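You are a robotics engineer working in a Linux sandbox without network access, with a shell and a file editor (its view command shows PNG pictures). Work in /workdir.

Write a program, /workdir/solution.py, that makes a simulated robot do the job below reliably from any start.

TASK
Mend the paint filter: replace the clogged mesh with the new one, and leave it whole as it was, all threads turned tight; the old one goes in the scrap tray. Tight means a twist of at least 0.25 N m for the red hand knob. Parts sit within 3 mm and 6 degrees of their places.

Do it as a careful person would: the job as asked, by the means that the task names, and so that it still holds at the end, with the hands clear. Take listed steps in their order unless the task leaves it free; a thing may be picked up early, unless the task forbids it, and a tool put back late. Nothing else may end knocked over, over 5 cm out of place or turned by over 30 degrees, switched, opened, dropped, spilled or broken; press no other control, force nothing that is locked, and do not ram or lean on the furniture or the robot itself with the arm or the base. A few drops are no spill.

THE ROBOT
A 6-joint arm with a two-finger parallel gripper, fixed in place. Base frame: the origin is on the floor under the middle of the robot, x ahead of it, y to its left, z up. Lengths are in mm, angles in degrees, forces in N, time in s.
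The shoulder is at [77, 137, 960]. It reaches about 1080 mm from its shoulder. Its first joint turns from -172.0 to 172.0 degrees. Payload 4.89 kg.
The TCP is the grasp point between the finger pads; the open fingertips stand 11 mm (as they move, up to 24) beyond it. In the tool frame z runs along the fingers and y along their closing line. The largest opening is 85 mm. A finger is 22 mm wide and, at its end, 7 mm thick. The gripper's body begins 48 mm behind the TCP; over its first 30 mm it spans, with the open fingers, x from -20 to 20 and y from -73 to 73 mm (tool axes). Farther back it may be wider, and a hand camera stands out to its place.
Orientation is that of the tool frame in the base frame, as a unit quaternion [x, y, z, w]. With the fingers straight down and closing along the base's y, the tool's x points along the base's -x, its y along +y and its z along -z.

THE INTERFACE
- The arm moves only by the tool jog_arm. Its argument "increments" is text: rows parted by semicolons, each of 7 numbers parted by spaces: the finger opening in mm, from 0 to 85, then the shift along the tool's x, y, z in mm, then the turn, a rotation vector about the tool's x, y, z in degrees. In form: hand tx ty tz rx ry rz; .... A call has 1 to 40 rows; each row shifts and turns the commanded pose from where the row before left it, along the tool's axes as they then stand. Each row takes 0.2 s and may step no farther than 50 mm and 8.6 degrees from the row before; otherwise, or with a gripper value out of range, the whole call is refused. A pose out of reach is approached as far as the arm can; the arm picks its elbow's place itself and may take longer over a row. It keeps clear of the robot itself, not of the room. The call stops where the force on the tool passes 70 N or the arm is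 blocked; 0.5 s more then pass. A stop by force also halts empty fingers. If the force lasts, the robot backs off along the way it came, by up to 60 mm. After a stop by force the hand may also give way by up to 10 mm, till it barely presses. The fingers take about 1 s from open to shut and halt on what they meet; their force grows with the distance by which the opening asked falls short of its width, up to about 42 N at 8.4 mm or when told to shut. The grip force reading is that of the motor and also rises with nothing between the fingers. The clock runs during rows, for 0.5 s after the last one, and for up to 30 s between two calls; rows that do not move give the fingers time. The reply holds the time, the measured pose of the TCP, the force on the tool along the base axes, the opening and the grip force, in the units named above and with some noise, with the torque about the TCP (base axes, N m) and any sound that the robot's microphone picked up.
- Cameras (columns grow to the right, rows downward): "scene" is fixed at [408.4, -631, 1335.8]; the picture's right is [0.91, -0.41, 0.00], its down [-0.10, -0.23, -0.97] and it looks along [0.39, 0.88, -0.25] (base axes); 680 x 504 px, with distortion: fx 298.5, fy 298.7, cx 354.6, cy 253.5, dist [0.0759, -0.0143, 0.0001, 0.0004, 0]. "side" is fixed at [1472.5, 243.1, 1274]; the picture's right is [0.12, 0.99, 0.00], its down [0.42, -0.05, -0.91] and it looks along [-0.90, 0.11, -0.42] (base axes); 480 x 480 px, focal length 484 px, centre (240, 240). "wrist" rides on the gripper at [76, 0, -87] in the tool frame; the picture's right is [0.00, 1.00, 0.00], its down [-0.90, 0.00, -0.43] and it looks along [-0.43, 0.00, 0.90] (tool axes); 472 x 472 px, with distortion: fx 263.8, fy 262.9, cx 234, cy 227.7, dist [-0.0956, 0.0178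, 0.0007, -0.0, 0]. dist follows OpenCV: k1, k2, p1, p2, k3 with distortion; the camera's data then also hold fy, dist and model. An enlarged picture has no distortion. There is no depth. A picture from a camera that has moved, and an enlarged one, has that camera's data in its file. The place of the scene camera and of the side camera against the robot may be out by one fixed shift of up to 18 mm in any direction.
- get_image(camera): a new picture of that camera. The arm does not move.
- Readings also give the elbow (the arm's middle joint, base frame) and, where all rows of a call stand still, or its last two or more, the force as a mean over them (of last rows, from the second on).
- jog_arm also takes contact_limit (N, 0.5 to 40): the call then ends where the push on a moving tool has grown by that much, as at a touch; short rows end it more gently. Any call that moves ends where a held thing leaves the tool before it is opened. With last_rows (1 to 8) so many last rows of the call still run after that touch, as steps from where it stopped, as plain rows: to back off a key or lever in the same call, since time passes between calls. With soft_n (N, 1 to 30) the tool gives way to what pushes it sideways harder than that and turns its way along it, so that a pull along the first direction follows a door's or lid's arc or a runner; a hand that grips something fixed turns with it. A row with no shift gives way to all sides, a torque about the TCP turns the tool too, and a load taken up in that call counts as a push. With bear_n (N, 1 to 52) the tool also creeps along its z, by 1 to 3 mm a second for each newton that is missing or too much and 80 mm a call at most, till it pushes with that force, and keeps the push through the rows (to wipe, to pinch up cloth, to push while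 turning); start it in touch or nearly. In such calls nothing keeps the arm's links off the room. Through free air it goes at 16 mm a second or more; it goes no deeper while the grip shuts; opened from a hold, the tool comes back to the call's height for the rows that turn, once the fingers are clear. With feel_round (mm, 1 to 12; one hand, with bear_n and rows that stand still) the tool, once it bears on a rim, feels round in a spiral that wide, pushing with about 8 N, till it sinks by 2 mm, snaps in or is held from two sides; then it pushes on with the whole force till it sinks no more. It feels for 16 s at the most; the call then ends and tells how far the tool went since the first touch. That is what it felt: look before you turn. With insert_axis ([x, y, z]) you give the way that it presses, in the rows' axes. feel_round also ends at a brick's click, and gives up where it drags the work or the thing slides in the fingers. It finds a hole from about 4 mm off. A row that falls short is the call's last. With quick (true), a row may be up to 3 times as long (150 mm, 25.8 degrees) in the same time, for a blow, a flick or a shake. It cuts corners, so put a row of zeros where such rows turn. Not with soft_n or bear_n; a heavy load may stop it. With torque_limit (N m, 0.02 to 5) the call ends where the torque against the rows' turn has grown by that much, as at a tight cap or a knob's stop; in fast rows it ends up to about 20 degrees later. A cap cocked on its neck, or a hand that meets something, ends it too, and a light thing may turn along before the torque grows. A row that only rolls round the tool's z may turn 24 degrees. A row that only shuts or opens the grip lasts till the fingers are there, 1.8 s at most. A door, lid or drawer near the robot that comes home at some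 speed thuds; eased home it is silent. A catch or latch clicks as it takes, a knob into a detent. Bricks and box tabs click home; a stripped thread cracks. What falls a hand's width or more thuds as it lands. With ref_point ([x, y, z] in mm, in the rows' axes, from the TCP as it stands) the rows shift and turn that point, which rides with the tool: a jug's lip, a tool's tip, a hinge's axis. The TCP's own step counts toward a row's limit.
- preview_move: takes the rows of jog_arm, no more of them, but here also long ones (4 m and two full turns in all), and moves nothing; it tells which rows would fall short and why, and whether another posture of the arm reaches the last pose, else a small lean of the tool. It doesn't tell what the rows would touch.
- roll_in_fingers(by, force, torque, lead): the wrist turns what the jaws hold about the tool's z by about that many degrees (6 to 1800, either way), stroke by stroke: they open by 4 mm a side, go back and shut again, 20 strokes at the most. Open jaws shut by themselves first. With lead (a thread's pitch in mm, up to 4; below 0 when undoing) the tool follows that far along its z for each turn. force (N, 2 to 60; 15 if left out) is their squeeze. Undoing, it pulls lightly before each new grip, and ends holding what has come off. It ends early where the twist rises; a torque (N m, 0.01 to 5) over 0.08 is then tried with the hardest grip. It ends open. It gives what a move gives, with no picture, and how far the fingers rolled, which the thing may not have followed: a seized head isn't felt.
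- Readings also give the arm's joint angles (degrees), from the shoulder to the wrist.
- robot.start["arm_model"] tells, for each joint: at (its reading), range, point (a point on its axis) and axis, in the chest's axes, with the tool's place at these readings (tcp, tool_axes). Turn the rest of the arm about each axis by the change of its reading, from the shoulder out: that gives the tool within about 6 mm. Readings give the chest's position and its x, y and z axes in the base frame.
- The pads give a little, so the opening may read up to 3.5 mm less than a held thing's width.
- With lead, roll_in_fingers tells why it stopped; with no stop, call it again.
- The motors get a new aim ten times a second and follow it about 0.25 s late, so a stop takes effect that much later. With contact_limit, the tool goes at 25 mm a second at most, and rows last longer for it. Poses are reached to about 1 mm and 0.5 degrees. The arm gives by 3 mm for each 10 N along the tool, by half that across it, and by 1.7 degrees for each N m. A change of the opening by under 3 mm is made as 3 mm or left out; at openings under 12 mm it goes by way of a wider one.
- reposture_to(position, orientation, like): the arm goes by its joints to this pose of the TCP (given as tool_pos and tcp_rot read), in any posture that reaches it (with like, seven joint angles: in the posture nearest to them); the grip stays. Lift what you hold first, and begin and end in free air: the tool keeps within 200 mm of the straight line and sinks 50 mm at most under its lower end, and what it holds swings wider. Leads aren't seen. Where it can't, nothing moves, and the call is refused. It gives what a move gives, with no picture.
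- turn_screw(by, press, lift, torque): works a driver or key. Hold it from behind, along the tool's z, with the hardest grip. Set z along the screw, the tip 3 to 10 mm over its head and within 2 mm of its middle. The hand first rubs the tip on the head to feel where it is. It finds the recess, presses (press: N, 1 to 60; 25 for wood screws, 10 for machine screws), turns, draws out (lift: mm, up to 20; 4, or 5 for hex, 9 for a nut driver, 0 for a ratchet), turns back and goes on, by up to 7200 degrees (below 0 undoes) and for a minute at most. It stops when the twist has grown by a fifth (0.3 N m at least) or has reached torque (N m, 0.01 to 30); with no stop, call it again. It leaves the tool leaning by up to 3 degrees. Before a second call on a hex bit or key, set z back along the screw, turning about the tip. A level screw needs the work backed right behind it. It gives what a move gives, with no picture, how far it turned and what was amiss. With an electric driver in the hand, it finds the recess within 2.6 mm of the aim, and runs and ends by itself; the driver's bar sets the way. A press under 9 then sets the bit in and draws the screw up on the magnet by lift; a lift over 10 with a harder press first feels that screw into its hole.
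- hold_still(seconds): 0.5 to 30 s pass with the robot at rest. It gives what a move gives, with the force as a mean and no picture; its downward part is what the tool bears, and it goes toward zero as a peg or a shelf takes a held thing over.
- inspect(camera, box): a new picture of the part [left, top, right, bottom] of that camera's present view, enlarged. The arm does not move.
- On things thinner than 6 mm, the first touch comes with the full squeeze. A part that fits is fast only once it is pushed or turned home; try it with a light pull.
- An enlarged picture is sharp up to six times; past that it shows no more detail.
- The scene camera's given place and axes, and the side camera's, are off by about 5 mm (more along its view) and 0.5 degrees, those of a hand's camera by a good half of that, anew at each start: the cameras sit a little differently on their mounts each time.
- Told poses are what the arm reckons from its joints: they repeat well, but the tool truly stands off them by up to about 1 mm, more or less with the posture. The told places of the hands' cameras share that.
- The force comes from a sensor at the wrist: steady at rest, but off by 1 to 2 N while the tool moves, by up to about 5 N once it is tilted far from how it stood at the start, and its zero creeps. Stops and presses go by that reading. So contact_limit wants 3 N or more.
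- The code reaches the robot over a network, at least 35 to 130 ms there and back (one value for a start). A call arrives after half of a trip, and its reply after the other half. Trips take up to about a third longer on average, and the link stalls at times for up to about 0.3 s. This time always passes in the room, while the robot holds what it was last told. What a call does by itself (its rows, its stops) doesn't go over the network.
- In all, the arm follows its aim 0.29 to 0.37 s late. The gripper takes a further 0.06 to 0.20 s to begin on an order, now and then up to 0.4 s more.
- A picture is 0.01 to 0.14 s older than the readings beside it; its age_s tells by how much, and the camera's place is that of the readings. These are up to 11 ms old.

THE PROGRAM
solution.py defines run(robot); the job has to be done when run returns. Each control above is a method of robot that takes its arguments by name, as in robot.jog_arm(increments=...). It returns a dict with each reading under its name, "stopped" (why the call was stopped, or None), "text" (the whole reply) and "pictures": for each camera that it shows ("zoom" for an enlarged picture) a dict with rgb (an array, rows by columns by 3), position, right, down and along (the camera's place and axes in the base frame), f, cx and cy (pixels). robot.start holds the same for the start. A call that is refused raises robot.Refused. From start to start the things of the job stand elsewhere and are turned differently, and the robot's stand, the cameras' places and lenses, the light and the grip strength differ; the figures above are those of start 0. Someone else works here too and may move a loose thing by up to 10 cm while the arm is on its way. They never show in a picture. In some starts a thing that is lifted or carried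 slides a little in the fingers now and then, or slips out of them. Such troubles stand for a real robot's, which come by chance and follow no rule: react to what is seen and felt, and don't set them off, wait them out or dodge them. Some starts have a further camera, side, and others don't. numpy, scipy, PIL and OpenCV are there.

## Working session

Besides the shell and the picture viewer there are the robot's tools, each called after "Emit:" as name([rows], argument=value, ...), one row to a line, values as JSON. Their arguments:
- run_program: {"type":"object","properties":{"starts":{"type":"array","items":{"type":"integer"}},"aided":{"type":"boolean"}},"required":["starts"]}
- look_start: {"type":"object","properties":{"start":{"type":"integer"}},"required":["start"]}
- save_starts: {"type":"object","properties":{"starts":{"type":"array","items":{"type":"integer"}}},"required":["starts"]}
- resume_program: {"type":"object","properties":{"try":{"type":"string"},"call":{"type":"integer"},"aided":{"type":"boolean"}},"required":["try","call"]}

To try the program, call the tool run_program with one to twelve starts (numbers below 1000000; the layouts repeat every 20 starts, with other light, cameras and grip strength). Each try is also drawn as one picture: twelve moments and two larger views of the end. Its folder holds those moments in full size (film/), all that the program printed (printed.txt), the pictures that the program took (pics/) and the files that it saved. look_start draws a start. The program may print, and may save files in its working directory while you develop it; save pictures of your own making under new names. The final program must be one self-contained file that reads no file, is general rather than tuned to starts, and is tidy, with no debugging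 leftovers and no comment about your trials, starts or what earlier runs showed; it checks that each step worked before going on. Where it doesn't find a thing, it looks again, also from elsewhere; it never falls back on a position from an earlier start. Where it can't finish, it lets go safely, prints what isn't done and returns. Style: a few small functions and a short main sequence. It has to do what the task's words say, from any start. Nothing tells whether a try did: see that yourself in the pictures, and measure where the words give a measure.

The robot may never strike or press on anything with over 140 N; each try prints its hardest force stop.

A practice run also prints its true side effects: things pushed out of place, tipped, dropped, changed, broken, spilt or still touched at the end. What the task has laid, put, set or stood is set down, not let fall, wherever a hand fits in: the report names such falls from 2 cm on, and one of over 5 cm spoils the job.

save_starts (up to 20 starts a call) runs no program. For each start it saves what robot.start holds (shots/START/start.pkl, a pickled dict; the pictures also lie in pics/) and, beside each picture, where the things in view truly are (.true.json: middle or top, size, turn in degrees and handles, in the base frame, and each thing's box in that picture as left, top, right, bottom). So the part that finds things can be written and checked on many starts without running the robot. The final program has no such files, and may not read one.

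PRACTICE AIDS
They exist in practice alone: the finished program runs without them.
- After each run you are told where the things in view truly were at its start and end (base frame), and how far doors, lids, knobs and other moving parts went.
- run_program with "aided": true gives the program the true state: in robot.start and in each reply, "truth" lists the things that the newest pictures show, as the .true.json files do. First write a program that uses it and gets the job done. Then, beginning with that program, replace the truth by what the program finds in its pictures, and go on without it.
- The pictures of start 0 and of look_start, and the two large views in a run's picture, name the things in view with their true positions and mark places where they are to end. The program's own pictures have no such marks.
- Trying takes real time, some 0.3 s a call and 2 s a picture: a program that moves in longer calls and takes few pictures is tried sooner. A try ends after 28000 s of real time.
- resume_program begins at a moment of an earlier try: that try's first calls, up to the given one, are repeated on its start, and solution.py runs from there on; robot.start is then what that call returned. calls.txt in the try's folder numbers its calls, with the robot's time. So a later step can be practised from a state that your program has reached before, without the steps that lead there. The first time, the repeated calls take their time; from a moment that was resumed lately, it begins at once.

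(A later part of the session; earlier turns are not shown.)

```bash
cd /workdir && sed -n 420,900p src/core.py
```

```text
        shift = end[:3, 3] - start[:3, 3]
        count = int(max(norm(shift) / step, (abs(np.diff(rolls)[0]) + 2 * norm(swing) + sweep) / 7))
        poses = []
        for share in np.arange(1, count + 1) / (count + 1):
            pose = nudged(start, share * shift)
            axis = (1 - share) * start[:3, 2] + share * end[:3, 2]
            pose[:3, 2] = axis / norm(axis)
            side = np.cross(axis, np.cross(swing if norm(swing) > 1 else start[:3, 0], axis))
            pose[:3, 0] = side / norm(side)
            pose[:3, 1] = np.cross(pose[:3, 2], pose[:3, 0])
            poses.append(self.rolled(pose, np.interp(share, (0, 1), rolls)))
        return poses + [end] * 3

    def follow(self, poses, **limits):
        """Jog through poses; tells whether the arm got through without a stop."""
        for first in range(0, len(poses), 40):
            rows = []
            for pose in poses[first:first + 40]:
                step, self.aim = inv(self.aim) @ pose, pose
                rows.append(' '.join(f'{v:.3f}' for v in (self.opening, *step[:3, 3],
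                                                          *turn_of(step))))
            self.read(self.robot.jog_arm(increments='; '.join(rows), **limits))
            lag = inv(self.aim) @ self.pose
            lost = self.stopped or 'bear_n' in limits or norm(np.r_[lag[:3, 3], turn_of(lag)]) > 4
            trust = 1 if lost else .2
            self.aim = self.aim @ frame(trust * lag[:3, 3], trust * turn_of(lag))
            if lost and (self.stopped or first + 40 < len(poses)):
                return False
        return True

    def move(self, goal, step=40, **limits):
        return self.follow(self.path(self.aim, goal, step), **limits)

    def rise(self, height, step=40, **limits):
        return self.move(nudged(self.aim, height * UP), step, **limits)

    def spin(self, angle, step=23, lead=0, **limits):
        """Roll about the tool's z, following a thread of that lead."""
        angles = np.linspace(0, angle, int(abs(angle) / step) + 2)[1:]
        poses = [self.aim @ frame(lead * a / 360 * UP, a * UP) for a in angles]
        return self.follow(poses + poses[-1:] * 2, **limits)

    def set_fingers(self, opening):
        self.opening = opening
        self.follow([self.aim])

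    def holds(self):
        return self.width > self.opening + 4

    def mean_twist(self):
        twists = []
        for _ in range(3):
            self.read(self.robot.hold_still(seconds=.5))
            twists.append(self.twist)
        return np.mean(twists)


# ---------------------------------------------------------------- the bench

class Bench:
    """The free space over the table, and where the parts stand."""
    CELL = 5

    def __init__(self, knob):
        self.table = knob[2, 3] - KNOB.seat
        self.rod = nudged(knob, -KNOB.seat * UP)
        self.poses = {part: self.seat(part) for part in (KNOB, COLLAR, HOUSING, RING, OLD_MESH)}
        across = np.arange(-420, 421, self.CELL)
        self.cells = grid(across, across, np.arange(3, 250, self.CELL)) + self.rod[:3, 3]
        self.solid = self.cells[..., 2] < self.table + 200
        self.wood = None

    def seat(self, part):
        return nudged(self.rod, part.seat * UP)

    def on_rod(self, part):
        return apart(self.poses[part], self.rod) < 6

    def carve(self, views):
        """Space is free wherever a picture sees bare table through it."""
        if self.wood is None:
            around = apply(self.rod, np.array([circle(r)[0] for r in range(90, 160, 10)]))
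            self.wood = np.median([tint(view.colours(around)) for view in views], (0, 1, 2))
        for view in views:
            self.solid &= sample(bare_wood(view, self.wood), view.project(self.cells)) < .9
        self.solid[self.near(self.rod, BASE_RADIUS), BASE_HEIGHT // self.CELL:] = False

    def near(self, pose, radius):
        return norm(self.cells[:, :, 0, :2] - pose[:2, 3], axis=2) < radius

    def footprint(self, part, margin):
        if part is TRAY:
            local = apply(inv(self.poses[part]), self.cells[:, :, 0])
            return (abs(local[..., :2]) < TRAY_HALF + margin).all(2)
        return self.near(self.poses[part], part.radius + margin)

    def note(self, part, pose):
        """From now on the part counts by its own shape, not as an unknown lump."""
        self.poses[part] = pose
        if not self.on_rod(part):
            self.solid[self.footprint(part, 8)] = False

    def heights(self, without, rod=True):
        heights = np.where(self.solid, self.cells[..., 2], self.table).max(2)
        shapes = [(self.footprint(part, 2), pose[2, 3]) for part, pose in self.poses.items()
                  if part is not without and (rod or not self.on_rod(part))]
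        shapes += [(self.near(self.rod, 6), self.table + ROD_TIP)] * rod
        for footprint, top in shapes:
            heights[footprint] = np.maximum(heights[footprint], top)
        return heights

    def clearance(self, without, rod=True):
        """A function that tells how far points are from all that stands on the table."""
        free = self.cells[..., 2] > self.heights(without, rod)[..., None]
        distance = distance_transform_edt(free) * self.CELL

        def lookup(points):
            index = np.rint((points - self.cells[0, 0, 0]) / self.CELL).astype(int)
            return distance[tuple(np.clip(index, 0, np.array(distance.shape) - 1).T)]
        return lookup

    def free_spots(self, part):
        """Roomy places on the table close to the filter, each with its merit."""
        room = distance_transform_edt(self.heights(part) == self.table) * self.CELL
        spots, room = self.cells[::3, ::3, 0].reshape(-1, 3), room[::3, ::3].ravel()
        merit = np.minimum(room, 65) - .1 * norm(spots - self.rod[:3, 3], axis=1)
        return [(np.r_[spots[k, :2], self.table + part.height], merit[k])
                for k in np.argsort(-merit)[:40] if room[k] > part.radius + 10]


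# ---------------------------------------------------------------- the work

class Job:
    def __init__(self, robot):
        self.arm = Arm(robot)
        self.camera = Camera(self.arm)
        self.bench = None
        self.held = self.in_hand = None    # the part in the fingers, and its pose in the tool frame

    # -------- finding things

    def find_knob(self):
        """Scan the table from high up until a red patch proves to be the knob."""
        arm = self.arm
        arm.move(arm.eased(nudged(arm.aim, (arm.shoulder[2] + 220 - arm.aim[2, 3]) * UP)))
        for radius, bearing in grid((520, 660), (30, 0, 60, -30)).reshape(-1, 2):
            spot = arm.shoulder + radius * unit(bearing) + 220 * UP
            arm.move(arm.eased(pointing_down(spot, bearing)))
            for guess in red_blobs(self.camera.wide())[:4]:
                knob = self.camera.examine(KNOB, guess, depth=100)
                if knob is not None and knob[2, 2] > .98:
                    return knob
        raise Impasse('the filter is not in sight')

    def feel_height(self, top):
        """Touch a top face with shut fingers; gives its height."""
        arm = self.arm
        arm.set_fingers(0)
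        arm.move(nudged(arm.aim, top + (FINGERTIP + 12) * UP - arm.aim[:3, 3]), 4, contact_limit=4)
        if not arm.stopped and arm.rise(-24, .7, contact_limit=3):
            raise Impasse('the knob is not felt where it is seen')
        height = arm.pose[2, 3] - FINGERTIP
        arm.rise(60)
        arm.set_fingers(85)
        return height

    def place_filter(self):
        """Look at the knob from several sides and touch it: that places filter and camera."""
        arm, knob, sightings = self.arm, self.find_knob(), []
        heading = arm.heading(knob[:3, 3])
        for turn, height in ((0, 170), (0, 110), (-130, 110), (-130, 55), (130, 55), (0, 55)):
            arm.move(arm.eased(pointing_down(knob[:3, 3] + height * UP, heading + turn)))
            view = self.camera.zoom(KNOB, knob)
            seen = measure(view, KNOB, knob, depth=20)
            if seen is not None:
                knob = seen
                sightings.append((view, seen[:3, 3]))
        if len(sightings) < 5:
            raise Impasse('the knob cannot be made out from nearby')
        height = self.feel_height(np.mean([point for _, point in sightings[-3:]], 0))
        self.bench = Bench(frame(self.camera.calibrate(sightings, height), yaw_of(knob) * UP))

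    def survey(self, centre):
        """Picture the table from all round a place, and map its free space."""
        arm, views = self.arm, []
        above = np.r_[centre[:2], self.bench.table + 360]
        for k, turn in enumerate(np.linspace(-157, 157, 8) * (-1 if arm.roll(arm.aim) < 0 else 1)):
            yaw = arm.heading(above) + turn
            self.fly(arm.eased(pointing_down(above - (150, 30)[k % 2] * unit(yaw), yaw)))
            views.append(self.camera.wide())
        self.bench.carve(views)
        return views

    def look_at(self, part, guess):
        """Examine a place from above; tells whether the part is there."""
        arm = self.arm
        yaw = yaw_of(arm.aim) + 180
        spot = guess[:3, 3] + (30 + 2 * part.radius) * UP + (part.radius - 14) * unit(yaw)
        self.fly(arm.eased(pointing_down(spot, yaw)))
        pose = self.camera.examine(part, guess)
        if pose is not None:
            self.bench.note(part, pose)
        return pose is not None

    def pick_out(self, part, views):
        """Try the likeliest places that a survey shows for a part standing on the table."""
        bench = self.bench
        plane = nudged(bench.rod, part.height * UP)
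        others = [pose for other, pose in bench.poses.items()
                  if other not in (part, TRAY) and not bench.on_rod(other)]
        guesses = [guess for score, guess in
                   best_places(views, part, plane, 380, max(1, part.radius / 35), most=12)
                   if score > .1 and all(apart(guess, pose) > 15 for pose in others)
                   and sum(has_colours(view, part, guess) for view in views) >= 3]
        return any(self.look_at(part, guess) for guess in guesses[:3])

    def search(self, part):
        """Look for a part on the rod, round where it last was, and then farther afield."""
        bench = self.bench
        last = bench.poses.pop(part, bench.rod)
        if apart(last, bench.rod) < 30 and part.seat and self.look_at(part, bench.seat(part)):
            return
        afield = [bench.rod[:3, 3] + 200 * unit(bearing) for bearing in (0, 120, 240)]
        for centre in [last[:3, 3]] + afield:
            if self.pick_out(part, self.survey(centre)):
                return
        raise Impasse(f'the {part.name} is not to be found standing on the table')

    def locate(self, part):
        if not (part in self.bench.poses and self.look_at(part, self.bench.poses[part])):
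            self.search(part)

    def prepare(self):
        self.place_filter()
        views = self.survey(self.bench.rod[:3, 3])
        for part in (TRAY, NEW_MESH):
            if not self.pick_out(part, views):
                self.search(part)

    # -------- moving about

    def body(self, tool, shape):
        """Points of a shape that rides on the tool, and the undersides of the wrist joints."""
        return np.r_[apply(tool, shape), self.arm.wrist(tool) - 55 * UP]

    def check(self, went_through=True):
        if self.held and not self.arm.holds():
            raise Mishap(f'the {self.held.name} slipped out of the fingers')
        if not went_through:
            raise Mishap(f'the arm was stopped: {self.arm.stopped}')

    def fly(self, goal):
        """Go to a place over the goal, as low as there is room all the way."""
        arm, clearance = self.arm, self.bench.clearance(self.held)
        shape = hand_points(max(arm.opening, arm.width))
        if self.held:
            shape = np.r_[shape, apply(self.in_hand, circle(self.held.radius, self.held.height)[0])]
        for level in max(arm.aim[2, 3], goal[2, 3]) + np.arange(0, 300, 10):
            start, end = (arm.eased(nudged(p, (level - p[2, 3]) * UP)) for p in (arm.aim, goal))
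            way = arm.path(start, end)
            if all(clearance(self.body(tool, shape)).min() >= 20 for tool in [start] + way):
                break
        self.check(arm.follow(arm.path(arm.aim, start) + way))

    def travel(self, goal):
        self.fly(goal)
        self.check(self.arm.move(goal, 25))

    def roomiest(self, part, options, rod=True):
        """Of (tool pose, merit) options, the best that the arm reaches, and its clearance."""
        arm, clearance = self.arm, self.bench.clearance(part, rod)
        shape, rated = hand_points(part.width + 18), []
        for tool, merit in options:
            if abs(arm.roll(tool)) < FULL_ROLL and arm.within_reach(nudged(tool, 45 * UP)):
                gaps = clearance(self.body(tool, shape))
                merit += min(gaps.min(), 30) - 200 * np.mean(gaps == 0)
                rated.append((merit - .01 * abs(arm.roll(tool)), gaps.min(), tool))
        if not rated:
            raise Impasse(f'the place for the {part.name} is out of reach')
        _, gap, tool = max(rated, key=lambda option: option[0])
        return tool, gap

    # -------- picking up

    def grasp(self, part, pose, yaw=0, pitch=0):
        """Tool pose that pinches the part, the fingertips staying above its foot."""
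        tool = pointing_down(-part.pinch * UP, yaw) @ frame(turn=(0, pitch, 0))
        tool = tool @ frame(-PINCH_POINT * UP)
        lowest = apply(tool, np.array([(-11, 0, FINGERTIP), (11, 0, FINGERTIP)]))[:, 2].min()
        return pose @ nudged(tool, max(0, 2 - part.height - lowest) * UP)

    def plan_grasp(self, part):
        bench = self.bench
        pitches = (0,) if bench.on_rod(part) else (0, -12, 12, -24, 24, -36, 36)
        return self.roomiest(part, [(self.grasp(part, bench.poses[part], yaw, pitch),
                                     -.4 * abs(pitch)) for pitch in pitches
                                    for yaw in np.arange(0, 360, part.period or 15)],
                             rod=not bench.on_rod(part))

    def sight(self, part):
        """Measure a part where the hand is; tells how it has moved from where it was thought."""
        before = self.bench.poses[part]
        pose = self.camera.examine(part, before)
        if pose is None:
            raise Mishap(f'the {part.name} is not where it was')
        self.bench.note(part, pose)
        return pose @ inv(before)

    def reach_for(self, part):
        """Bring the open fingers round a part, checking on the way that it is still there."""
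        arm, bench = self.arm, self.bench
        tool, gap = self.plan_grasp(part)
        if gap < 15 and not bench.on_rod(part):
            self.survey(bench.poses[part][:3, 3])
            tool, gap = self.plan_grasp(part)
        if gap < 5:
            raise Impasse(f'the hand has no room at the {part.name}')
        arm.set_fingers(part.width + 18)
        self.travel(nudged(tool, (part.pinch + 25) * UP))
        tool = self.sight(part) @ tool
        self.check(arm.move(nudged(tool, (part.pinch + 15) * UP), 5, contact_limit=5))
        self.check(arm.move(tool, 5, contact_limit=5))
        if apart(self.sight(part) @ tool, tool) > 3:
            raise Mishap(f'the {part.name} moved away from the fingers')

    def close_on(self, part):
        self.arm.set_fingers(part.width - 12)
        if abs(self.arm.width - part.width) > 4:
            raise Mishap(f'the fingers did not close on the {part.name}')

    def measure_hold(self):
        """See how the part sits in the fingers, since it may have slid."""
        self.check()
        pose = self.camera.examine(self.held, self.arm.pose @ self.in_hand)
        if pose is None:
            raise Mishap(f'the {self.held.name} cannot be made out in the fingers')
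        self.in_hand = inv(self.arm.pose) @ pose

    def pick(self, part):
        arm, bench = self.arm, self.bench
        self.reach_for(part)
        if part is KNOB and bench.on_rod(part):
            self.unscrew()
        else:
            self.close_on(part)
        self.held, self.in_hand = part, inv(arm.pose) @ bench.poses[part]
        foot = bench.poses[part][2, 3] - part.height - bench.table
        self.check(arm.rise(ROD_TIP + 12 - foot if bench.on_rod(part) else 25, 5, contact_limit=25))
        self.measure_hold()

    # -------- putting down

    def release(self):
        part = self.held
        self.bench.poses[part] = self.arm.pose @ self.in_hand
        self.held = None
        self.arm.set_fingers(part.width + 18)

    def carry_to(self, target, above):
        """Bring the held part over a target; gives the tool pose that would put it there."""
        self.travel(nudged(target, above * UP) @ inv(self.in_hand))
        self.measure_hold()
        return target @ inv(self.in_hand)

    def set_down(self, options):
        """Stand the held part on the best of some (tool pose, merit) options, by touch."""
        arm = self.arm
        tool = self.carry_to(self.roomiest(self.held, options)[0] @ self.in_hand, 25)
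        if arm.move(nudged(tool, 5 * UP), 4, contact_limit=4):
            arm.rise(-9, 1, contact_limit=3)
        self.check()
        if not arm.stopped or arm.pose[2, 3] > tool[2, 3] + 8:
            raise Mishap(f'the {self.held.name} found no footing where it should')
        self.release()

    def park(self, part):
        self.set_down([(frame(spot, yaw * UP) @ inv(self.in_hand), merit)
                       for spot, merit in self.bench.free_spots(part) for yaw in range(0, 360, 30)])

    def scrap(self, part):
        floor = nudged(self.bench.poses[TRAY], (TRAY_FLOOR + part.height - TRAY.height) * UP)
        places = grid((-25, 0, 25), (-15, 0, 15), [0]).reshape(-1, 3)
        self.set_down([(self.arm.leaned(frame(apply(floor, place), yaw * UP), lean)
                        @ inv(self.in_hand), -.1 * norm(place) - 2 * lean)
                       for place in places for yaw in range(0, 360, 30) for lean in (0, 7, 14, 21)])

    def slide_down(self, tool):
        """Lower the held part along the rod, pressing on lightly; tells if it got to its seat."""
        arm = self.arm
        for _ in range(8):
            before = arm.pose[2, 3]
            arm.rise(tool[2, 3] - 3 - arm.aim[2, 3], 3, contact_limit=6)
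            self.check()
            if arm.pose[2, 3] < tool[2, 3] + 1.5:
                return True
            if arm.pose[2, 3] > before - .5:
                break
        return False

    def slide_on(self, part):
        """Thread the held part over the rod; if it catches, draw it off and aim a little aside."""
        arm, bench = self.arm, self.bench
        seat = nudged(bench.seat(part), THREAD_TRAVEL * (part is KNOB) * UP)
        drop = bench.table + ROD_TIP + part.height - seat[2, 3]
        options = [(nudged(seat, turn=yaw * UP) @ inv(self.in_hand), 0)
                   for yaw in np.arange(0, 360, part.period or 15)]
        target = self.roomiest(part, options, rod=False)[0] @ self.in_hand
        for aside in [0 * UP] * 2 + [1.2 * unit(bearing) for bearing in (0, 180, 90, 270)]:
            tool = nudged(self.carry_to(target, drop + 15), aside)
            self.check(arm.move(nudged(tool, (drop + 3) * UP), 4, contact_limit=6))
            self.check(arm.move(nudged(arm.aim, (tool - arm.pose)[:3, 3] * (1, 1, 0))))
            if self.slide_down(tool):
                return self.release()
            self.check(arm.rise(tool[2, 3] + drop + 15 - arm.aim[2, 3], 5, contact_limit=25))
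        raise Mishap(f'the {part.name} does not go over the rod')

    def let_go(self):
        """Stand whatever is held on the table, and draw the open hand back."""
        if self.held and self.arm.holds():
            try:
                self.park(self.held)
            except (Mishap, Impasse):
                self.arm.rise(self.bench.table - self.arm.aim[2, 3], 3, contact_limit=4)
        if self.held:
            self.release()
        self.arm.set_fingers(max(self.arm.opening, min(self.arm.width + 18, 85)))
        self.arm.move(self.arm.eased(nudged(self.arm.aim, 45 * UP)), 10)

    # -------- the knob

    def regrip_knob(self, sense):
        """Swing the open hand back against a sense of turn and take the knob by its flats.

        Gives the turn that the wrist has left in that sense.
        """
        arm, bench = self.arm, self.bench
        arm.set_fingers(KNOB.width + 18)
        self.sight(KNOB)
        seen = bench.poses[KNOB]
        knob = frame(np.r_[bench.rod[:2, 3], seen[2, 3]], yaw_of(seen) * UP)
        tools = [self.grasp(KNOB, knob, yaw) for yaw in range(0, 360, KNOB.period)]
        tool = min((t for t in tools if abs(arm.roll(t)) < FULL_ROLL),
                   key=lambda t: sense * arm.roll(t))
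        arm.spin(arm.roll(tool) - arm.roll(arm.aim))
        self.check(arm.move(tool, 5))
        self.unladen = arm.lift
        self.close_on(KNOB)
        return FULL_ROLL - sense * arm.roll(tool)

    def turn_knob(self, angle, step, **limits):
        arm, before = self.arm, self.arm.pose
        went_through = arm.spin(angle, step, THREAD_PITCH, **limits)
        self.bench.poses[KNOB] = arm.pose @ inv(before) @ self.bench.poses[KNOB]
        return went_through

    def unscrew(self):
        """Undo the knob stroke by stroke, until it follows a light pull."""
        arm, bench = self.arm, self.bench
        for _ in range(16):
            stroke = self.regrip_knob(-1)
            self.turn_knob(-12, 2)
            self.check(self.turn_knob(12 - stroke, 23))
            if bench.poses[KNOB][2, 3] > bench.seat(KNOB)[2, 3] + THREAD_TRAVEL - 1.5:
                arm.rise(4, 2)
                free = arm.lift > self.unladen - 4
                arm.rise(-4, 2)
                if free:
                    return
        raise Impasse('the knob does not come off')

    def run_down(self):
        """Screw the knob down until it begins to clamp the stack."""
        bench = self.bench
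        for _ in range(16):
            stroke = self.regrip_knob(1)
            gap = bench.poses[KNOB][2, 3] - bench.seat(KNOB)[2, 3]
            if not self.turn_knob(stroke, 23 if gap > 2.2 else 8, torque_limit=.12, bear_n=3):
                if gap < 2.2:
                    return
        raise Mishap('the knob does not run down its thread')
```

```bash
cd /workdir && cat src/debug.py && ls runs/012_start8 runs/012_start8/film | head -80
```

```text
# ======== development only
import sys, time, traceback
np.set_printoptions(precision=1, suppress=True, linewidth=200)
_log = open('log.txt', 'w')
_S = dict(calls=0, truth={}, last={})
def L(*a): print(*a, file=_log, flush=True)
def _who():
    names = [f.name for f in traceback.extract_stack() if f.name not in ('_who', 'wrapped', '<module>', 'follow', 'move', 'run', 'check', '<genexpr>', 'call')]
    k = max([i for i, n in enumerate(names) if n in ('shift', 'prepare', 'tighten')] or [len(names) - 4])
    return '/'.join(names[k + 1:])
class _Robot:
    def __init__(s, r): s.r = r; s.start = r.start; s.Refused = r.Refused
    def __getattr__(s, n):
        def call(**k):
            _S['calls'] += 1
            r = getattr(s.r, n)(**k)
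            for t in r.get('truth') or []: _S['truth'][t['name']] = t
            if 'tool_pos' in r:
                known = ('time_s', 'tool_pos', 'tcp_rot', 'ft_force', 'wrist_torque', 'gripper_width', 'gripper_force', 'joint angles', 'elbow', 'joints allow', 'chest', 'stopped in', 'mean force')
                extra = [l[:110] for l in r['text'].split('\n') if not l.startswith(known)]
                z = Rotation.from_quat(r['tcp_rot']).apply([0, 0, 1])
                L(_S['calls'], '%.0fs' % r['time_s'], _who(), np.array(r['tool_pos']), 'tilt %.1f' % np.degrees(np.arccos(min(1, -z[2]))), 'j6', r['joint angles'][6], 'F', np.array(r['ft_force']), 'T', r['wrist_torque'][2], 'w', r['gripper_width'], (r['stopped'] or '')[:60], extra or '')
            return r
        return call
def _wrap(owner, name, after):
    old = owner[name] if isinstance(owner, dict) else getattr(owner, name)
    def wrapped(*a, **k):
        r = old(*a, **k); after(r, *a, **k); return r
    owner.__setitem__(name, wrapped) if isinstance(owner, dict) else setattr(owner, name, wrapped)
_l = _S['last']
_wrap(globals(), 'best_places', lambda r, *a, **k: _l.update(s=max(_l.get('s', -1), r[0][0])) if len(r) == 1 else L('   places', a[1].name, [(round(float(s), 2), p[:2, 3].round().tolist()) for s, p in r[:6]]))
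_wrap(globals(), 'refine', lambda r, *a: _l.update(q=r[0], p=r[1]) if r[0] > _l.get('q', -1) else 0)
def _measured(r, view, part, guess, depth=10):
    p = _l['p']; key = {'red knob': 'red hand knob', 'brass collar': 'brass seal collar', 'housing': 'filter housing', 'pressure ring': 'white pressure ring'}.get(part.name, part.name)
    t = _S['truth'].get(key, {}); e = ''
    if 'centre' in t: e = 'err %s' % (apply(p, -part.height / 2 * UP) - t['centre'])
    L(_S['calls'], '   SEE', part.name, 'ok' if r is not None else 'NONE', p[:3, 3], 'off', p[:3, 3] - guess[:3, 3], 'turn', turn_of(p), 'sc %.2f q %.2f' % (_l['s'], _l['q']), e); _l.clear()
_wrap(globals(), 'measure', _measured)
_wrap(Camera, 'calibrate', lambda r, s, *a: L('   CAL', r, np.round(s.mount, 2).tolist()))
_wrap(Job, 'roomiest', lambda r, s, part, *a, **k: L('   PLAN', part.name, r[0][:3, 3], 'roll %.0f tilt %.0f gap %.0f' % (s.arm.roll(r[0]), np.degrees(np.arccos(min(1, -r[0][2, 2]))), r[1])))
_wrap(Job, 'measure_hold', lambda r, s: L('   HOLD', s.in_hand[:3, 3], 'axis', np.degrees(s.in_hand[:2, 2])))
def _map(r, job, *a):
    h = job.bench.heights(None) - job.bench.table
    im = cv2.applyColorMap(np.uint8(np.clip(h * 1.25, 0, 255)), cv2.COLORMAP_JET); im[h == 0] = 255
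    cv2.imwrite('map%03d.png' % _S['calls'], cv2.resize(im.transpose(1, 0, 2)[::-1], None, fx=3, fy=3, interpolation=cv2.INTER_NEAREST))
_wrap(Job, 'prepare', _map); _wrap(Job, 'survey', _map)
_run = run
def run(robot):
    global print
    import builtins
    def both(*a, **k):
        if 'file' not in k: builtins.print('##', *a, file=_log, flush=True)
        if 'file' in k or not str(a[0]).startswith('Done'): builtins.print(*a, **k)
    print = both
    _run(_Robot(robot))
runs/012_start8:
calls.txt
film
film.png
log.txt
map038.png
map042.png
map220.png
pics
printed.txt
solution.py

runs/012_start8/film:
00_0s.png
01_34s.png
02_82s.png
03_116s.png
04_165s.png
05_211s.png
06_296s.png
07_367s.png
08_516s.png
09_638s.png
10_832s.png
11_893s.png
```

```bash
cd /workdir && sed -n 900,970p src/core.py; echo ------; sed -n '/run_down/,$p' runs/012_start8/log.txt | cut -c1-200
```

```text
    def tighten(self):
        """Turn the knob on in small steps until it holds the twist, and check that it sits home."""
        arm = self.arm
        self.reach_for(KNOB)
        self.run_down()
        for _ in range(60):
            if arm.roll(arm.aim) > FULL_ROLL:
                self.regrip_knob(1)
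            self.turn_knob(2 if arm.twist < .25 else 1, 1)
            if arm.twist > TIGHT - .1 and arm.mean_twist() > TIGHT:
                break
        else:
            raise Mishap('the knob does not get tight')
        arm.set_fingers(KNOB.width + 18)
        self.sight(KNOB)
        if abs(self.bench.poses[KNOB][2, 3] - self.bench.seat(KNOB)[2, 3]) > 2:
            raise Impasse('the knob is tight above its seat')

    # -------- the steps

    def is_parked(self, part):
        return not self.bench.on_rod(part)

    def is_scrapped(self, part):
        self.locate(TRAY)
        place = apply(inv(self.bench.poses[TRAY]), self.bench.poses[part][:3, 3])
        return (abs(place[:2]) < TRAY_HALF - 10).all()

    def is_seated(self, part):
        above = self.bench.poses[part][2, 3] - self.bench.seat(part)[2, 3]
        return self.bench.on_rod(part) and abs(above - THREAD_TRAVEL * (part is KNOB)) < 2.5

    def shift(self, part, put, is_there):
        """Pick a part up and put it somewhere, until a look shows it there."""
        for _ in range(TRIES):
            try:
                self.pick(part)
                put(part)
            except Mishap as mishap:
                print(f'Looking again: {mishap}.')
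            self.let_go()
            self.locate(part)
            if is_there(part):
                return
        raise Impasse(f'the {part.name} does not get to its place')


def run(robot):
    job = Job(robot)
    steps = [('find the filter, the tray and the new mesh', job.prepare, ())]
    steps += [(f'take off the {part.name}', job.shift, (part, job.park, job.is_parked))
              for part in (KNOB, COLLAR, HOUSING, RING)]
    steps += [('scrap the clogged mesh', job.shift, (OLD_MESH, job.scrap, job.is_scrapped))]
    steps += [(f'fit the {part.name}', job.shift, (part, job.slide_on, job.is_seated))
              for part in (NEW_MESH, RING, HOUSING, COLLAR, KNOB)]
    steps += [('tighten the knob', job.tighten, ())]
    try:
        while steps:
            _, action, arguments = steps[0]
            action(*arguments)
            print('Done:', steps.pop(0)[0])
    except (Mishap, Impasse, robot.Refused) as trouble:
        print(f'Stopped, as {trouble}. Not done:', '; '.join(step[0] for step in steps))
    job.let_go()
    job.arm.move(job.arm.eased(nudged(job.arm.aim, 100 * UP)))
------
333 693s run_down/regrip_knob/set_fingers [511.4 475.9 891.7] tilt 0.4 j6 -25.0 F [-0.1 -0.4  0. ] T 0.02 w 54.5  
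334    SEE red knob ok [511.2 476.1 883.1] off [-0. -0. -0.] turn [ -0.2   0.  119.9] sc 0.53 q 0.88 err [ 1.2  1.1 -0.9]
335 696s run_down/regrip_knob/spin [511.5 476.  891.7] tilt 0.3 j6 -145.3 F [-0.1 -0.5  0.1] T 0.02 w 54.5  
336 697s run_down/regrip_knob [511.5 476.  891.7] tilt 0.3 j6 -145.2 F [-0.1 -0.3  0.1] T 0.02 w 54.5  
337 699s run_down/regrip_knob/close_on/set_fingers [511.6 474.8 891.9] tilt 0.3 j6 -145.2 F [-0.6 -4.5  1.1] T 0.02 w 36.9  
338 703s run_down/turn_knob/spin [511.  475.6 890.8] tilt 0.2 j6 170.0 F [-3.1 -3.7  2.6] T 0.04 w 36.9  
339 705s run_down/regrip_knob/set_fingers [510.9 475.6 890.8] tilt 0.2 j6 170.0 F [-0.2 -0.2 -0.2] T 0.0 w 54.5  
340    SEE red knob ok [511.3 475.9 881.8] off [ 1.5 -0.3 -0.1] turn [ -0.1   0.1 164.9] sc 0.59 q 0.89 err [ 1.3  0.9 -1.2]
341 710s run_down/regrip_knob/spin [511.8 475.8 889.3] tilt 0.2 j6 -130.2 F [-0.5 -0.3 -0.1] T 0.01 w 54.5  
342 711s run_down/regrip_knob [511.8 475.8 889.4] tilt 0.1 j6 -130.2 F [-0.4 -0.2 -0.3] T 0.0 w 54.5  
343 713s run_down/regrip_knob/close_on/set_fingers [511.5 474.5 889.5] tilt 0.4 j6 -130.2 F [-2.  -4.6  1.1] T -0.02 w 36.4  
344 719s run_down/turn_knob/spin [511.  475.6 888.4] tilt 0.2 j6 169.9 F [-3.5 -3.4  2.4] T 0.06 w 36.4  
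345 721s run_down/regrip_knob/set_fingers [511.  475.6 888.4] tilt 0.2 j6 169.9 F [-0.4 -0.3 -0.1] T 0.01 w 53.6  
346    SEE red knob ok [511.6 476.1 880.8] off [ 2.  -0.1  0.1] turn [   0.1   -0.1 -135. ] sc 0.59 q 0.89 err [ 1.6  1.1 -1.2]
347 726s run_down/regrip_knob/spin [511.7 476.  887.3] tilt 0.3 j6 -130.0 F [ 0.3 -0.2 -0.2] T 0.01 w 53.6  
348 727s run_down/regrip_knob [512.2 476.6 888.8] tilt 0.3 j6 -130.0 F [ 0.3 -0.5 -0.6] T 0.01 w 53.6  
349 728s run_down/regrip_knob/close_on/set_fingers [511.8 474.5 889.5] tilt 0.3 j6 -130.0 F [-2.7 -7.   1.8] T 0.01 w 36.9  
350 733s run_down/turn_knob/spin [511.2 475.7 888.4] tilt 0.0 j6 170.0 F [-5.4 -3.4  1.6] T 0.02 w 36.9  
351 734s run_down/regrip_knob/set_fingers [511.2 475.7 888.4] tilt 0.0 j6 170.0 F [-0.1 -0.5 -0.2] T 0.0 w 54.5  
352    SEE red knob ok [511.5 476.  879.8] off [ 1.8 -0.4  0.1] turn [ -0.   -0.  -75.2] sc 0.58 q 0.88 err [ 1.5  1.  -1.2]
353 739s run_down/regrip_knob/spin [512.5 476.  886.7] tilt 0.1 j6 -130.1 F [-0.4 -0.7  0. ] T -0.01 w 54.5  
354 740s run_down/regrip_knob [512.8 475.8 887.8] tilt 0.1 j6 -130.1 F [-0.2  0.  -0.2] T -0.01 w 54.5  
355 742s run_down/regrip_knob/close_on/set_fingers [511.6 474.5 888.1] tilt 0.3 j6 -130.0 F [-3.  -6.1  1.6] T 0.0 w 36.9  
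356 746s run_down/turn_knob/spin [511.2 475.5 887. ] tilt 0.0 j6 170.0 F [-5.7 -3.5  1.9] T 0.03 w 36.9  
357 748s run_down/regrip_knob/set_fingers [511.1 475.5 887. ] tilt 0.1 j6 170.0 F [-0.1 -0.2 -0.4] T -0.01 w 54.5  
358    SEE red knob ok [511.5 475.9 878.8] off [ 1.7 -0.3  0.1] turn [ -0.   -0.1 -15.1] sc 0.58 q 0.87 err [ 1.5  0.9 -1.2]
359 753s run_down/regrip_knob/spin [512.5 476.2 885.8] tilt 0.2 j6 -130.2 F [-0.1 -0.6  0. ] T 0.01 w 54.5  
360 754s run_down/regrip_knob [512.8 476.1 887.1] tilt 0.2 j6 -130.1 F [-0.2 -0.4  0.1] T -0.01 w 54.5  
361 756s run_down/regrip_knob/close_on/set_fingers [512.1 474.5 887.3] tilt 0.4 j6 -130.2 F [-2.3 -6.3  2. ] T -0.01 w 36.4  
362 761s run_down/turn_knob/spin [511.6 475.9 886.4] tilt 0.1 j6 169.7 F [-4.3 -4.3  4.7] T 0.04 w 36.4  
363 763s run_down/regrip_knob/set_fingers [511.5 475.9 886.4] tilt 0.1 j6 169.7 F [-0.3 -0.6  0.1] T 0.01 w 53.6  
364    SEE red knob ok [511.5 475.9 877.8] off [ 1.4 -0.3 -0.1] turn [-0.  -0.  44.8] sc 0.57 q 0.89 err [ 1.5  0.9 -1.2]
365 768s run_down/regrip_knob/spin [512.1 476.7 884.8] tilt 0.3 j6 -129.8 F [-0.3 -0.2 -0.1] T 0.01 w 53.6  
366 769s run_down/regrip_knob [512.  476.4 885.8] tilt 0.3 j6 -129.8 F [-0.3 -0.4 -0.2] T 0.01 w 53.6  
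367 771s run_down/regrip_knob/close_on/set_fingers [511.6 474.8 886.3] tilt 0.6 j6 -130.2 F [-3.  -6.8  3.3] T 0.03 w 36.9  
368 780s run_down/turn_knob/spin [510.9 475.6 885. ] tilt 0.1 j6 169.7 F [-5.7 -6.4  3.6] T 0.02 w 36.9  
369 781s run_down/regrip_knob/set_fingers [510.9 475.6 885. ] tilt 0.1 j6 169.7 F [-0.3 -0.5  0.3] T 0.0 w 54.5  
370    SEE red knob ok [511.6 476.1 876.6] off [ 1.7 -0.1  0.1] turn [ -0.    0.1 105. ] sc 0.59 q 0.88 err [ 1.6  1.1 -1.4]
371 786s run_down/regrip_knob/spin [512.3 476.7 884.7] tilt 0.3 j6 -130.3 F [-0.3 -0.7 -0.1] T 0.0 w 54.5  
372 787s run_down/regrip_knob [512.3 476.7 884.7] tilt 0.3 j6 -130.2 F [-0.4 -0.6  0. ] T 0.01 w 54.5  
373 789s run_down/regrip_knob/close_on/set_fingers [511.5 474.6 885.9] tilt 0.5 j6 -130.3 F [-4.2 -7.3  2.2] T -0.02 w 36.9  
374 801s run_down/turn_knob/spin [511.  475.6 884.5] tilt 0.3 j6 169.9 F [-7.2 -4.4  3.3] T 0.03 w 36.9  
375 802s run_down/regrip_knob/set_fingers [511.  475.6 884.5] tilt 0.3 j6 169.9 F [-0.3 -0.7  0. ] T -0.01 w 54.5  
376    SEE red knob ok [511.3 476.1 875.6] off [ 1.5 -0.4  0.4] turn [ -0.1   0.  164.8] sc 0.60 q 0.88 err [ 1.3  1.1 -1.4]
377 807s run_down/regrip_knob/spin [512.9 476.8 884.4] tilt 0.1 j6 -130.1 F [-0.2 -0.7 -0.1] T 0.0 w 54.5  
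378 809s run_down/regrip_knob [512.9 476.8 884.3] tilt 0.1 j6 -130.0 F [-0.1 -0.6  0. ] T 0.0 w 54.5  
379 810s run_down/regrip_knob/close_on/set_fingers [512.3 474.3 884.9] tilt 0.4 j6 -130.0 F [-3.5 -7.2  1.2] T 0.01 w 36.4  
380 812s run_down/turn_knob/spin [511.5 473.1 884.6] tilt 0.4 j6 -85.8 F [-0.7 -1.3  0.6] T -0.09 w 36.4 stopped in row 8: the torque grew by the amount asked; the c 
381 814s turn_knob/spin [511.4 473.1 884.6] tilt 0.4 j6 -84.9 F [ 0.  -0.5 -0.1] T 0.11 w 36.4  
382 816s turn_knob/spin [511.4 473.  884.6] tilt 0.5 j6 -83.1 F [ 0.1 -0.2 -0.3] T 0.13 w 36.4  
383 818s turn_knob/spin [511.3 473.  884.6] tilt 0.4 j6 -81.0 F [-2.8 -3.3  0.4] T 0.14 w 36.4  
384 820s turn_knob/spin [511.3 473.  884.6] tilt 0.4 j6 -78.9 F [-2.9 -3.3  0.3] T 0.14 w 36.4  
385 822s turn_knob/spin [511.2 473.  884.6] tilt 0.4 j6 -77.0 F [-3.1 -2.8  0.5] T 0.16 w 36.4  
386 824s turn_knob/spin [511.2 472.9 884.6] tilt 0.5 j6 -75.2 F [-3.4 -3.   0.5] T 0.16 w 36.4  
387 825s turn_knob/spin [511.1 472.9 884.6] tilt 0.4 j6 -73.1 F [-3.2 -3.1  0.4] T 0.19 w 36.4  
388 827s turn_knob/spin [511.  472.9 884.6] tilt 0.4 j6 -71.2 F [-2.5 -3.2  0.3] T 0.2 w 36.4  
389 829s turn_knob/spin [511.  472.9 884.6] tilt 0.5 j6 -69.2 F [-6.5 -5.6  2.7] T 0.25 w 36.4  
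390 830s turn_knob/spin [511.  472.9 884.6] tilt 0.6 j6 -68.3 F [-4.  -4.2  1.2] T 0.17 w 36.4  
391 832s turn_knob/spin [510.8 472.9 884.7] tilt 0.6 j6 -66.2 F [-5.8 -3.9  1.8] T 0.29 w 36.4  
392 834s turn_knob/spin [510.8 472.9 884.6] tilt 0.8 j6 -65.5 F [-5.6 -5.8  1.5] T 0.29 w 36.4  
393 836s turn_knob/spin [510.8 472.9 884.6] tilt 0.8 j6 -64.3 F [-7.2 -5.   2.6] T 0.39 w 36.4  
394 837s turn_knob/spin [510.7 472.8 884.6] tilt 0.7 j6 -63.2 F [-4.2 -4.3 -0.1] T 0.34 w 36.9  
395 839s turn_knob/spin [510.7 472.9 884.6] tilt 0.8 j6 -62.6 F [-3.7 -3.9  0.3] T 0.24 w 36.9  
396 841s turn_knob/spin [510.7 472.9 884.5] tilt 0.9 j6 -60.5 F [-5.7 -4.9  0.7] T 0.38 w 36.9  
397 842s turn_knob/spin [510.6 472.8 884.6] tilt 0.6 j6 -59.5 F [-1.8 -3.7 -0.2] T 0.35 w 36.9  
398 844s turn_knob/spin [510.6 472.9 884.6] tilt 0.7 j6 -58.4 F [-3.6 -4.1  0. ] T 0.42 w 36.9  
399 845s mean_twist [510.5 473.  884.5] tilt 0.8 j6 -58.2 F [-5.  -4.   0.9] T 0.24 w 36.9  
400 846s mean_twist [510.6 473.  884.5] tilt 0.8 j6 -58.1 F [-7.6 -3.9  2.6] T 0.29 w 36.9  
401 847s mean_twist [510.5 473.  884.5] tilt 0.8 j6 -58.1 F [-3.7 -3.5  0.1] T 0.16 w 36.9  
402 849s turn_knob/spin [510.5 473.  884.5] tilt 0.9 j6 -56.3 F [-0.9 -4.2  0.2] T 0.35 w 36.9  
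403 851s turn_knob/spin [510.5 472.9 884.5] tilt 0.7 j6 -55.4 F [-7.6 -4.9  3. ] T 0.54 w 36.9  
404 852s mean_twist [510.4 472.9 884.5] tilt 0.6 j6 -55.2 F [-2.3 -4.4  0. ] T 0.18 w 36.9  
405 853s mean_twist [510.4 473.  884.5] tilt 0.6 j6 -55.2 F [-5.2 -5.3  2. ] T 0.26 w 36.9  
406 854s mean_twist [510.4 473.  884.5] tilt 0.6 j6 -55.1 F [-7.7 -4.4  2.9] T 0.37 w 36.9  
407 856s turn_knob/spin [510.5 473.  884.4] tilt 0.8 j6 -54.4 F [-4.2 -3.4 -0.5] T 0.54 w 36.9  
408 857s mean_twist [510.5 473.  884.4] tilt 0.8 j6 -54.2 F [-2.  -3.   0.2] T 0.39 w 36.9  
409 858s mean_twist [510.4 473.1 884.5] tilt 0.8 j6 -54.1 F [-4.8 -5.   1.6] T 0.26 w 36.9  
410 859s mean_twist [510.4 473.1 884.5] tilt 0.8 j6 -54.1 F [-5.9 -4.8  2.4] T 0.26 w 36.9  
411 860s turn_knob/spin [510.4 473.  884.5] tilt 0.6 j6 -53.3 F [-7.4 -4.5  2.8] T 0.61 w 36.9  
412 862s mean_twist [510.4 473.1 884.5] tilt 0.7 j6 -53.2 F [-3.7 -3.5 -0.1] T 0.41 w 36.9  
413 863s mean_twist [510.4 473.1 884.5] tilt 0.7 j6 -53.2 F [-4.2 -4.9  1.4] T 0.18 w 36.9  
414 864s mean_twist [510.4 473.2 884.5] tilt 0.7 j6 -53.2 F [-6.1 -5.   2.5] T 0.24 w 36.9  
415 866s turn_knob/spin [510.4 473.  884.4] tilt 0.7 j6 -51.6 F [-7.4 -4.3  1.2] T 0.7 w 36.9  
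416 867s mean_twist [510.4 473.2 884.4] tilt 0.7 j6 -51.3 F [-6.8 -4.2  2.3] T 0.47 w 36.9  
417 868s mean_twist [510.3 473.2 884.4] tilt 0.7 j6 -51.2 F [-7.4 -4.1  2.2] T 0.49 w 36.9  
418 869s mean_twist [510.3 473.2 884.4] tilt 0.7 j6 -51.2 F [-7.4 -3.5  2.5] T 0.45 w 36.9  
419 871s turn_knob/spin [510.3 473.1 884.4] tilt 0.5 j6 -50.6 F [-4.  -1.3  0. ] T 0.5 w 36.9  
420 872s mean_twist [510.3 473.1 884.4] tilt 0.5 j6 -50.4 F [-8.1 -3.   2.6] T 0.38 w 36.9  
421 873s mean_twist [510.3 473.1 884.4] tilt 0.5 j6 -50.3 F [-8.8 -2.6  2.6] T 0.41 w 36.9  
422 874s mean_twist [510.3 473.1 884.4] tilt 0.5 j6 -50.3 F [-3.3 -1.8  0. ] T 0.23 w 36.9  
423 876s turn_knob/spin [510.3 473.1 884.3] tilt 0.8 j6 -48.6 F [-6.6 -3.1  1.9] T 0.46 w 36.9  
424 877s mean_twist [510.3 473.  884.4] tilt 0.5 j6 -48.4 F [-4.7 -3.1  0.6] T 0.28 w 36.9  
425 878s mean_twist [510.4 473.  884.4] tilt 0.5 j6 -48.3 F [-8.2 -2.5  2.1] T 0.38 w 36.9  
426 880s mean_twist [510.4 473.1 884.4] tilt 0.5 j6 -48.3 F [-6.6 -0.7 -0.4] T 0.54 w 36.9  
427 881s turn_knob/spin [510.4 473.  884.3] tilt 0.8 j6 -47.7 F [-3.7 -3.  -0.3] T 0.45 w 36.9  
428 882s mean_twist [510.4 473.1 884.2] tilt 0.7 j6 -47.5 F [-7.6 -3.1  1.7] T 0.41 w 36.9  
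429 883s mean_twist [510.4 473.1 884.2] tilt 0.7 j6 -47.5 F [-7.1 -0.9  0. ] T 0.6 w 36.9  
430 884s mean_twist [510.4 473.1 884.2] tilt 0.7 j6 -47.4 F [-5.7 -1.  -0.4] T 0.56 w 36.9  
431 886s set_fingers [510.4 473.2 884.3] tilt 0.7 j6 -47.5 F [-0.4 -0.5 -0.2] T 0.0 w 54.0  
432    SEE red knob ok [511.4 475.9 875.5] off [-0.7  2.3  0.6] turn [-0.1  0.1 83.7] sc 0.51 q 0.86 err [ 1.4  0.9 -1.5]
## Done: tighten the knob
433 888s _run_code/let_go/set_fingers [510.4 473.2 884.3] tilt 0.7 j6 -47.5 F [-0.5 -0.1 -0.2] T 0.0 w 72.0  
434 891s _run_module_as_main/_run_code/let_go [511.  473.1 929.4] tilt 0.7 j6 -46.7 F [-0.3 -0.6 -0.2] T 0.01 w 72.0  
435 892s _run_code [ 510.1  473.2 1029.4] tilt 0.5 j6 -46.7 F [ 0.  -0.2 -0.4] T -0.02 w 72.0  
```

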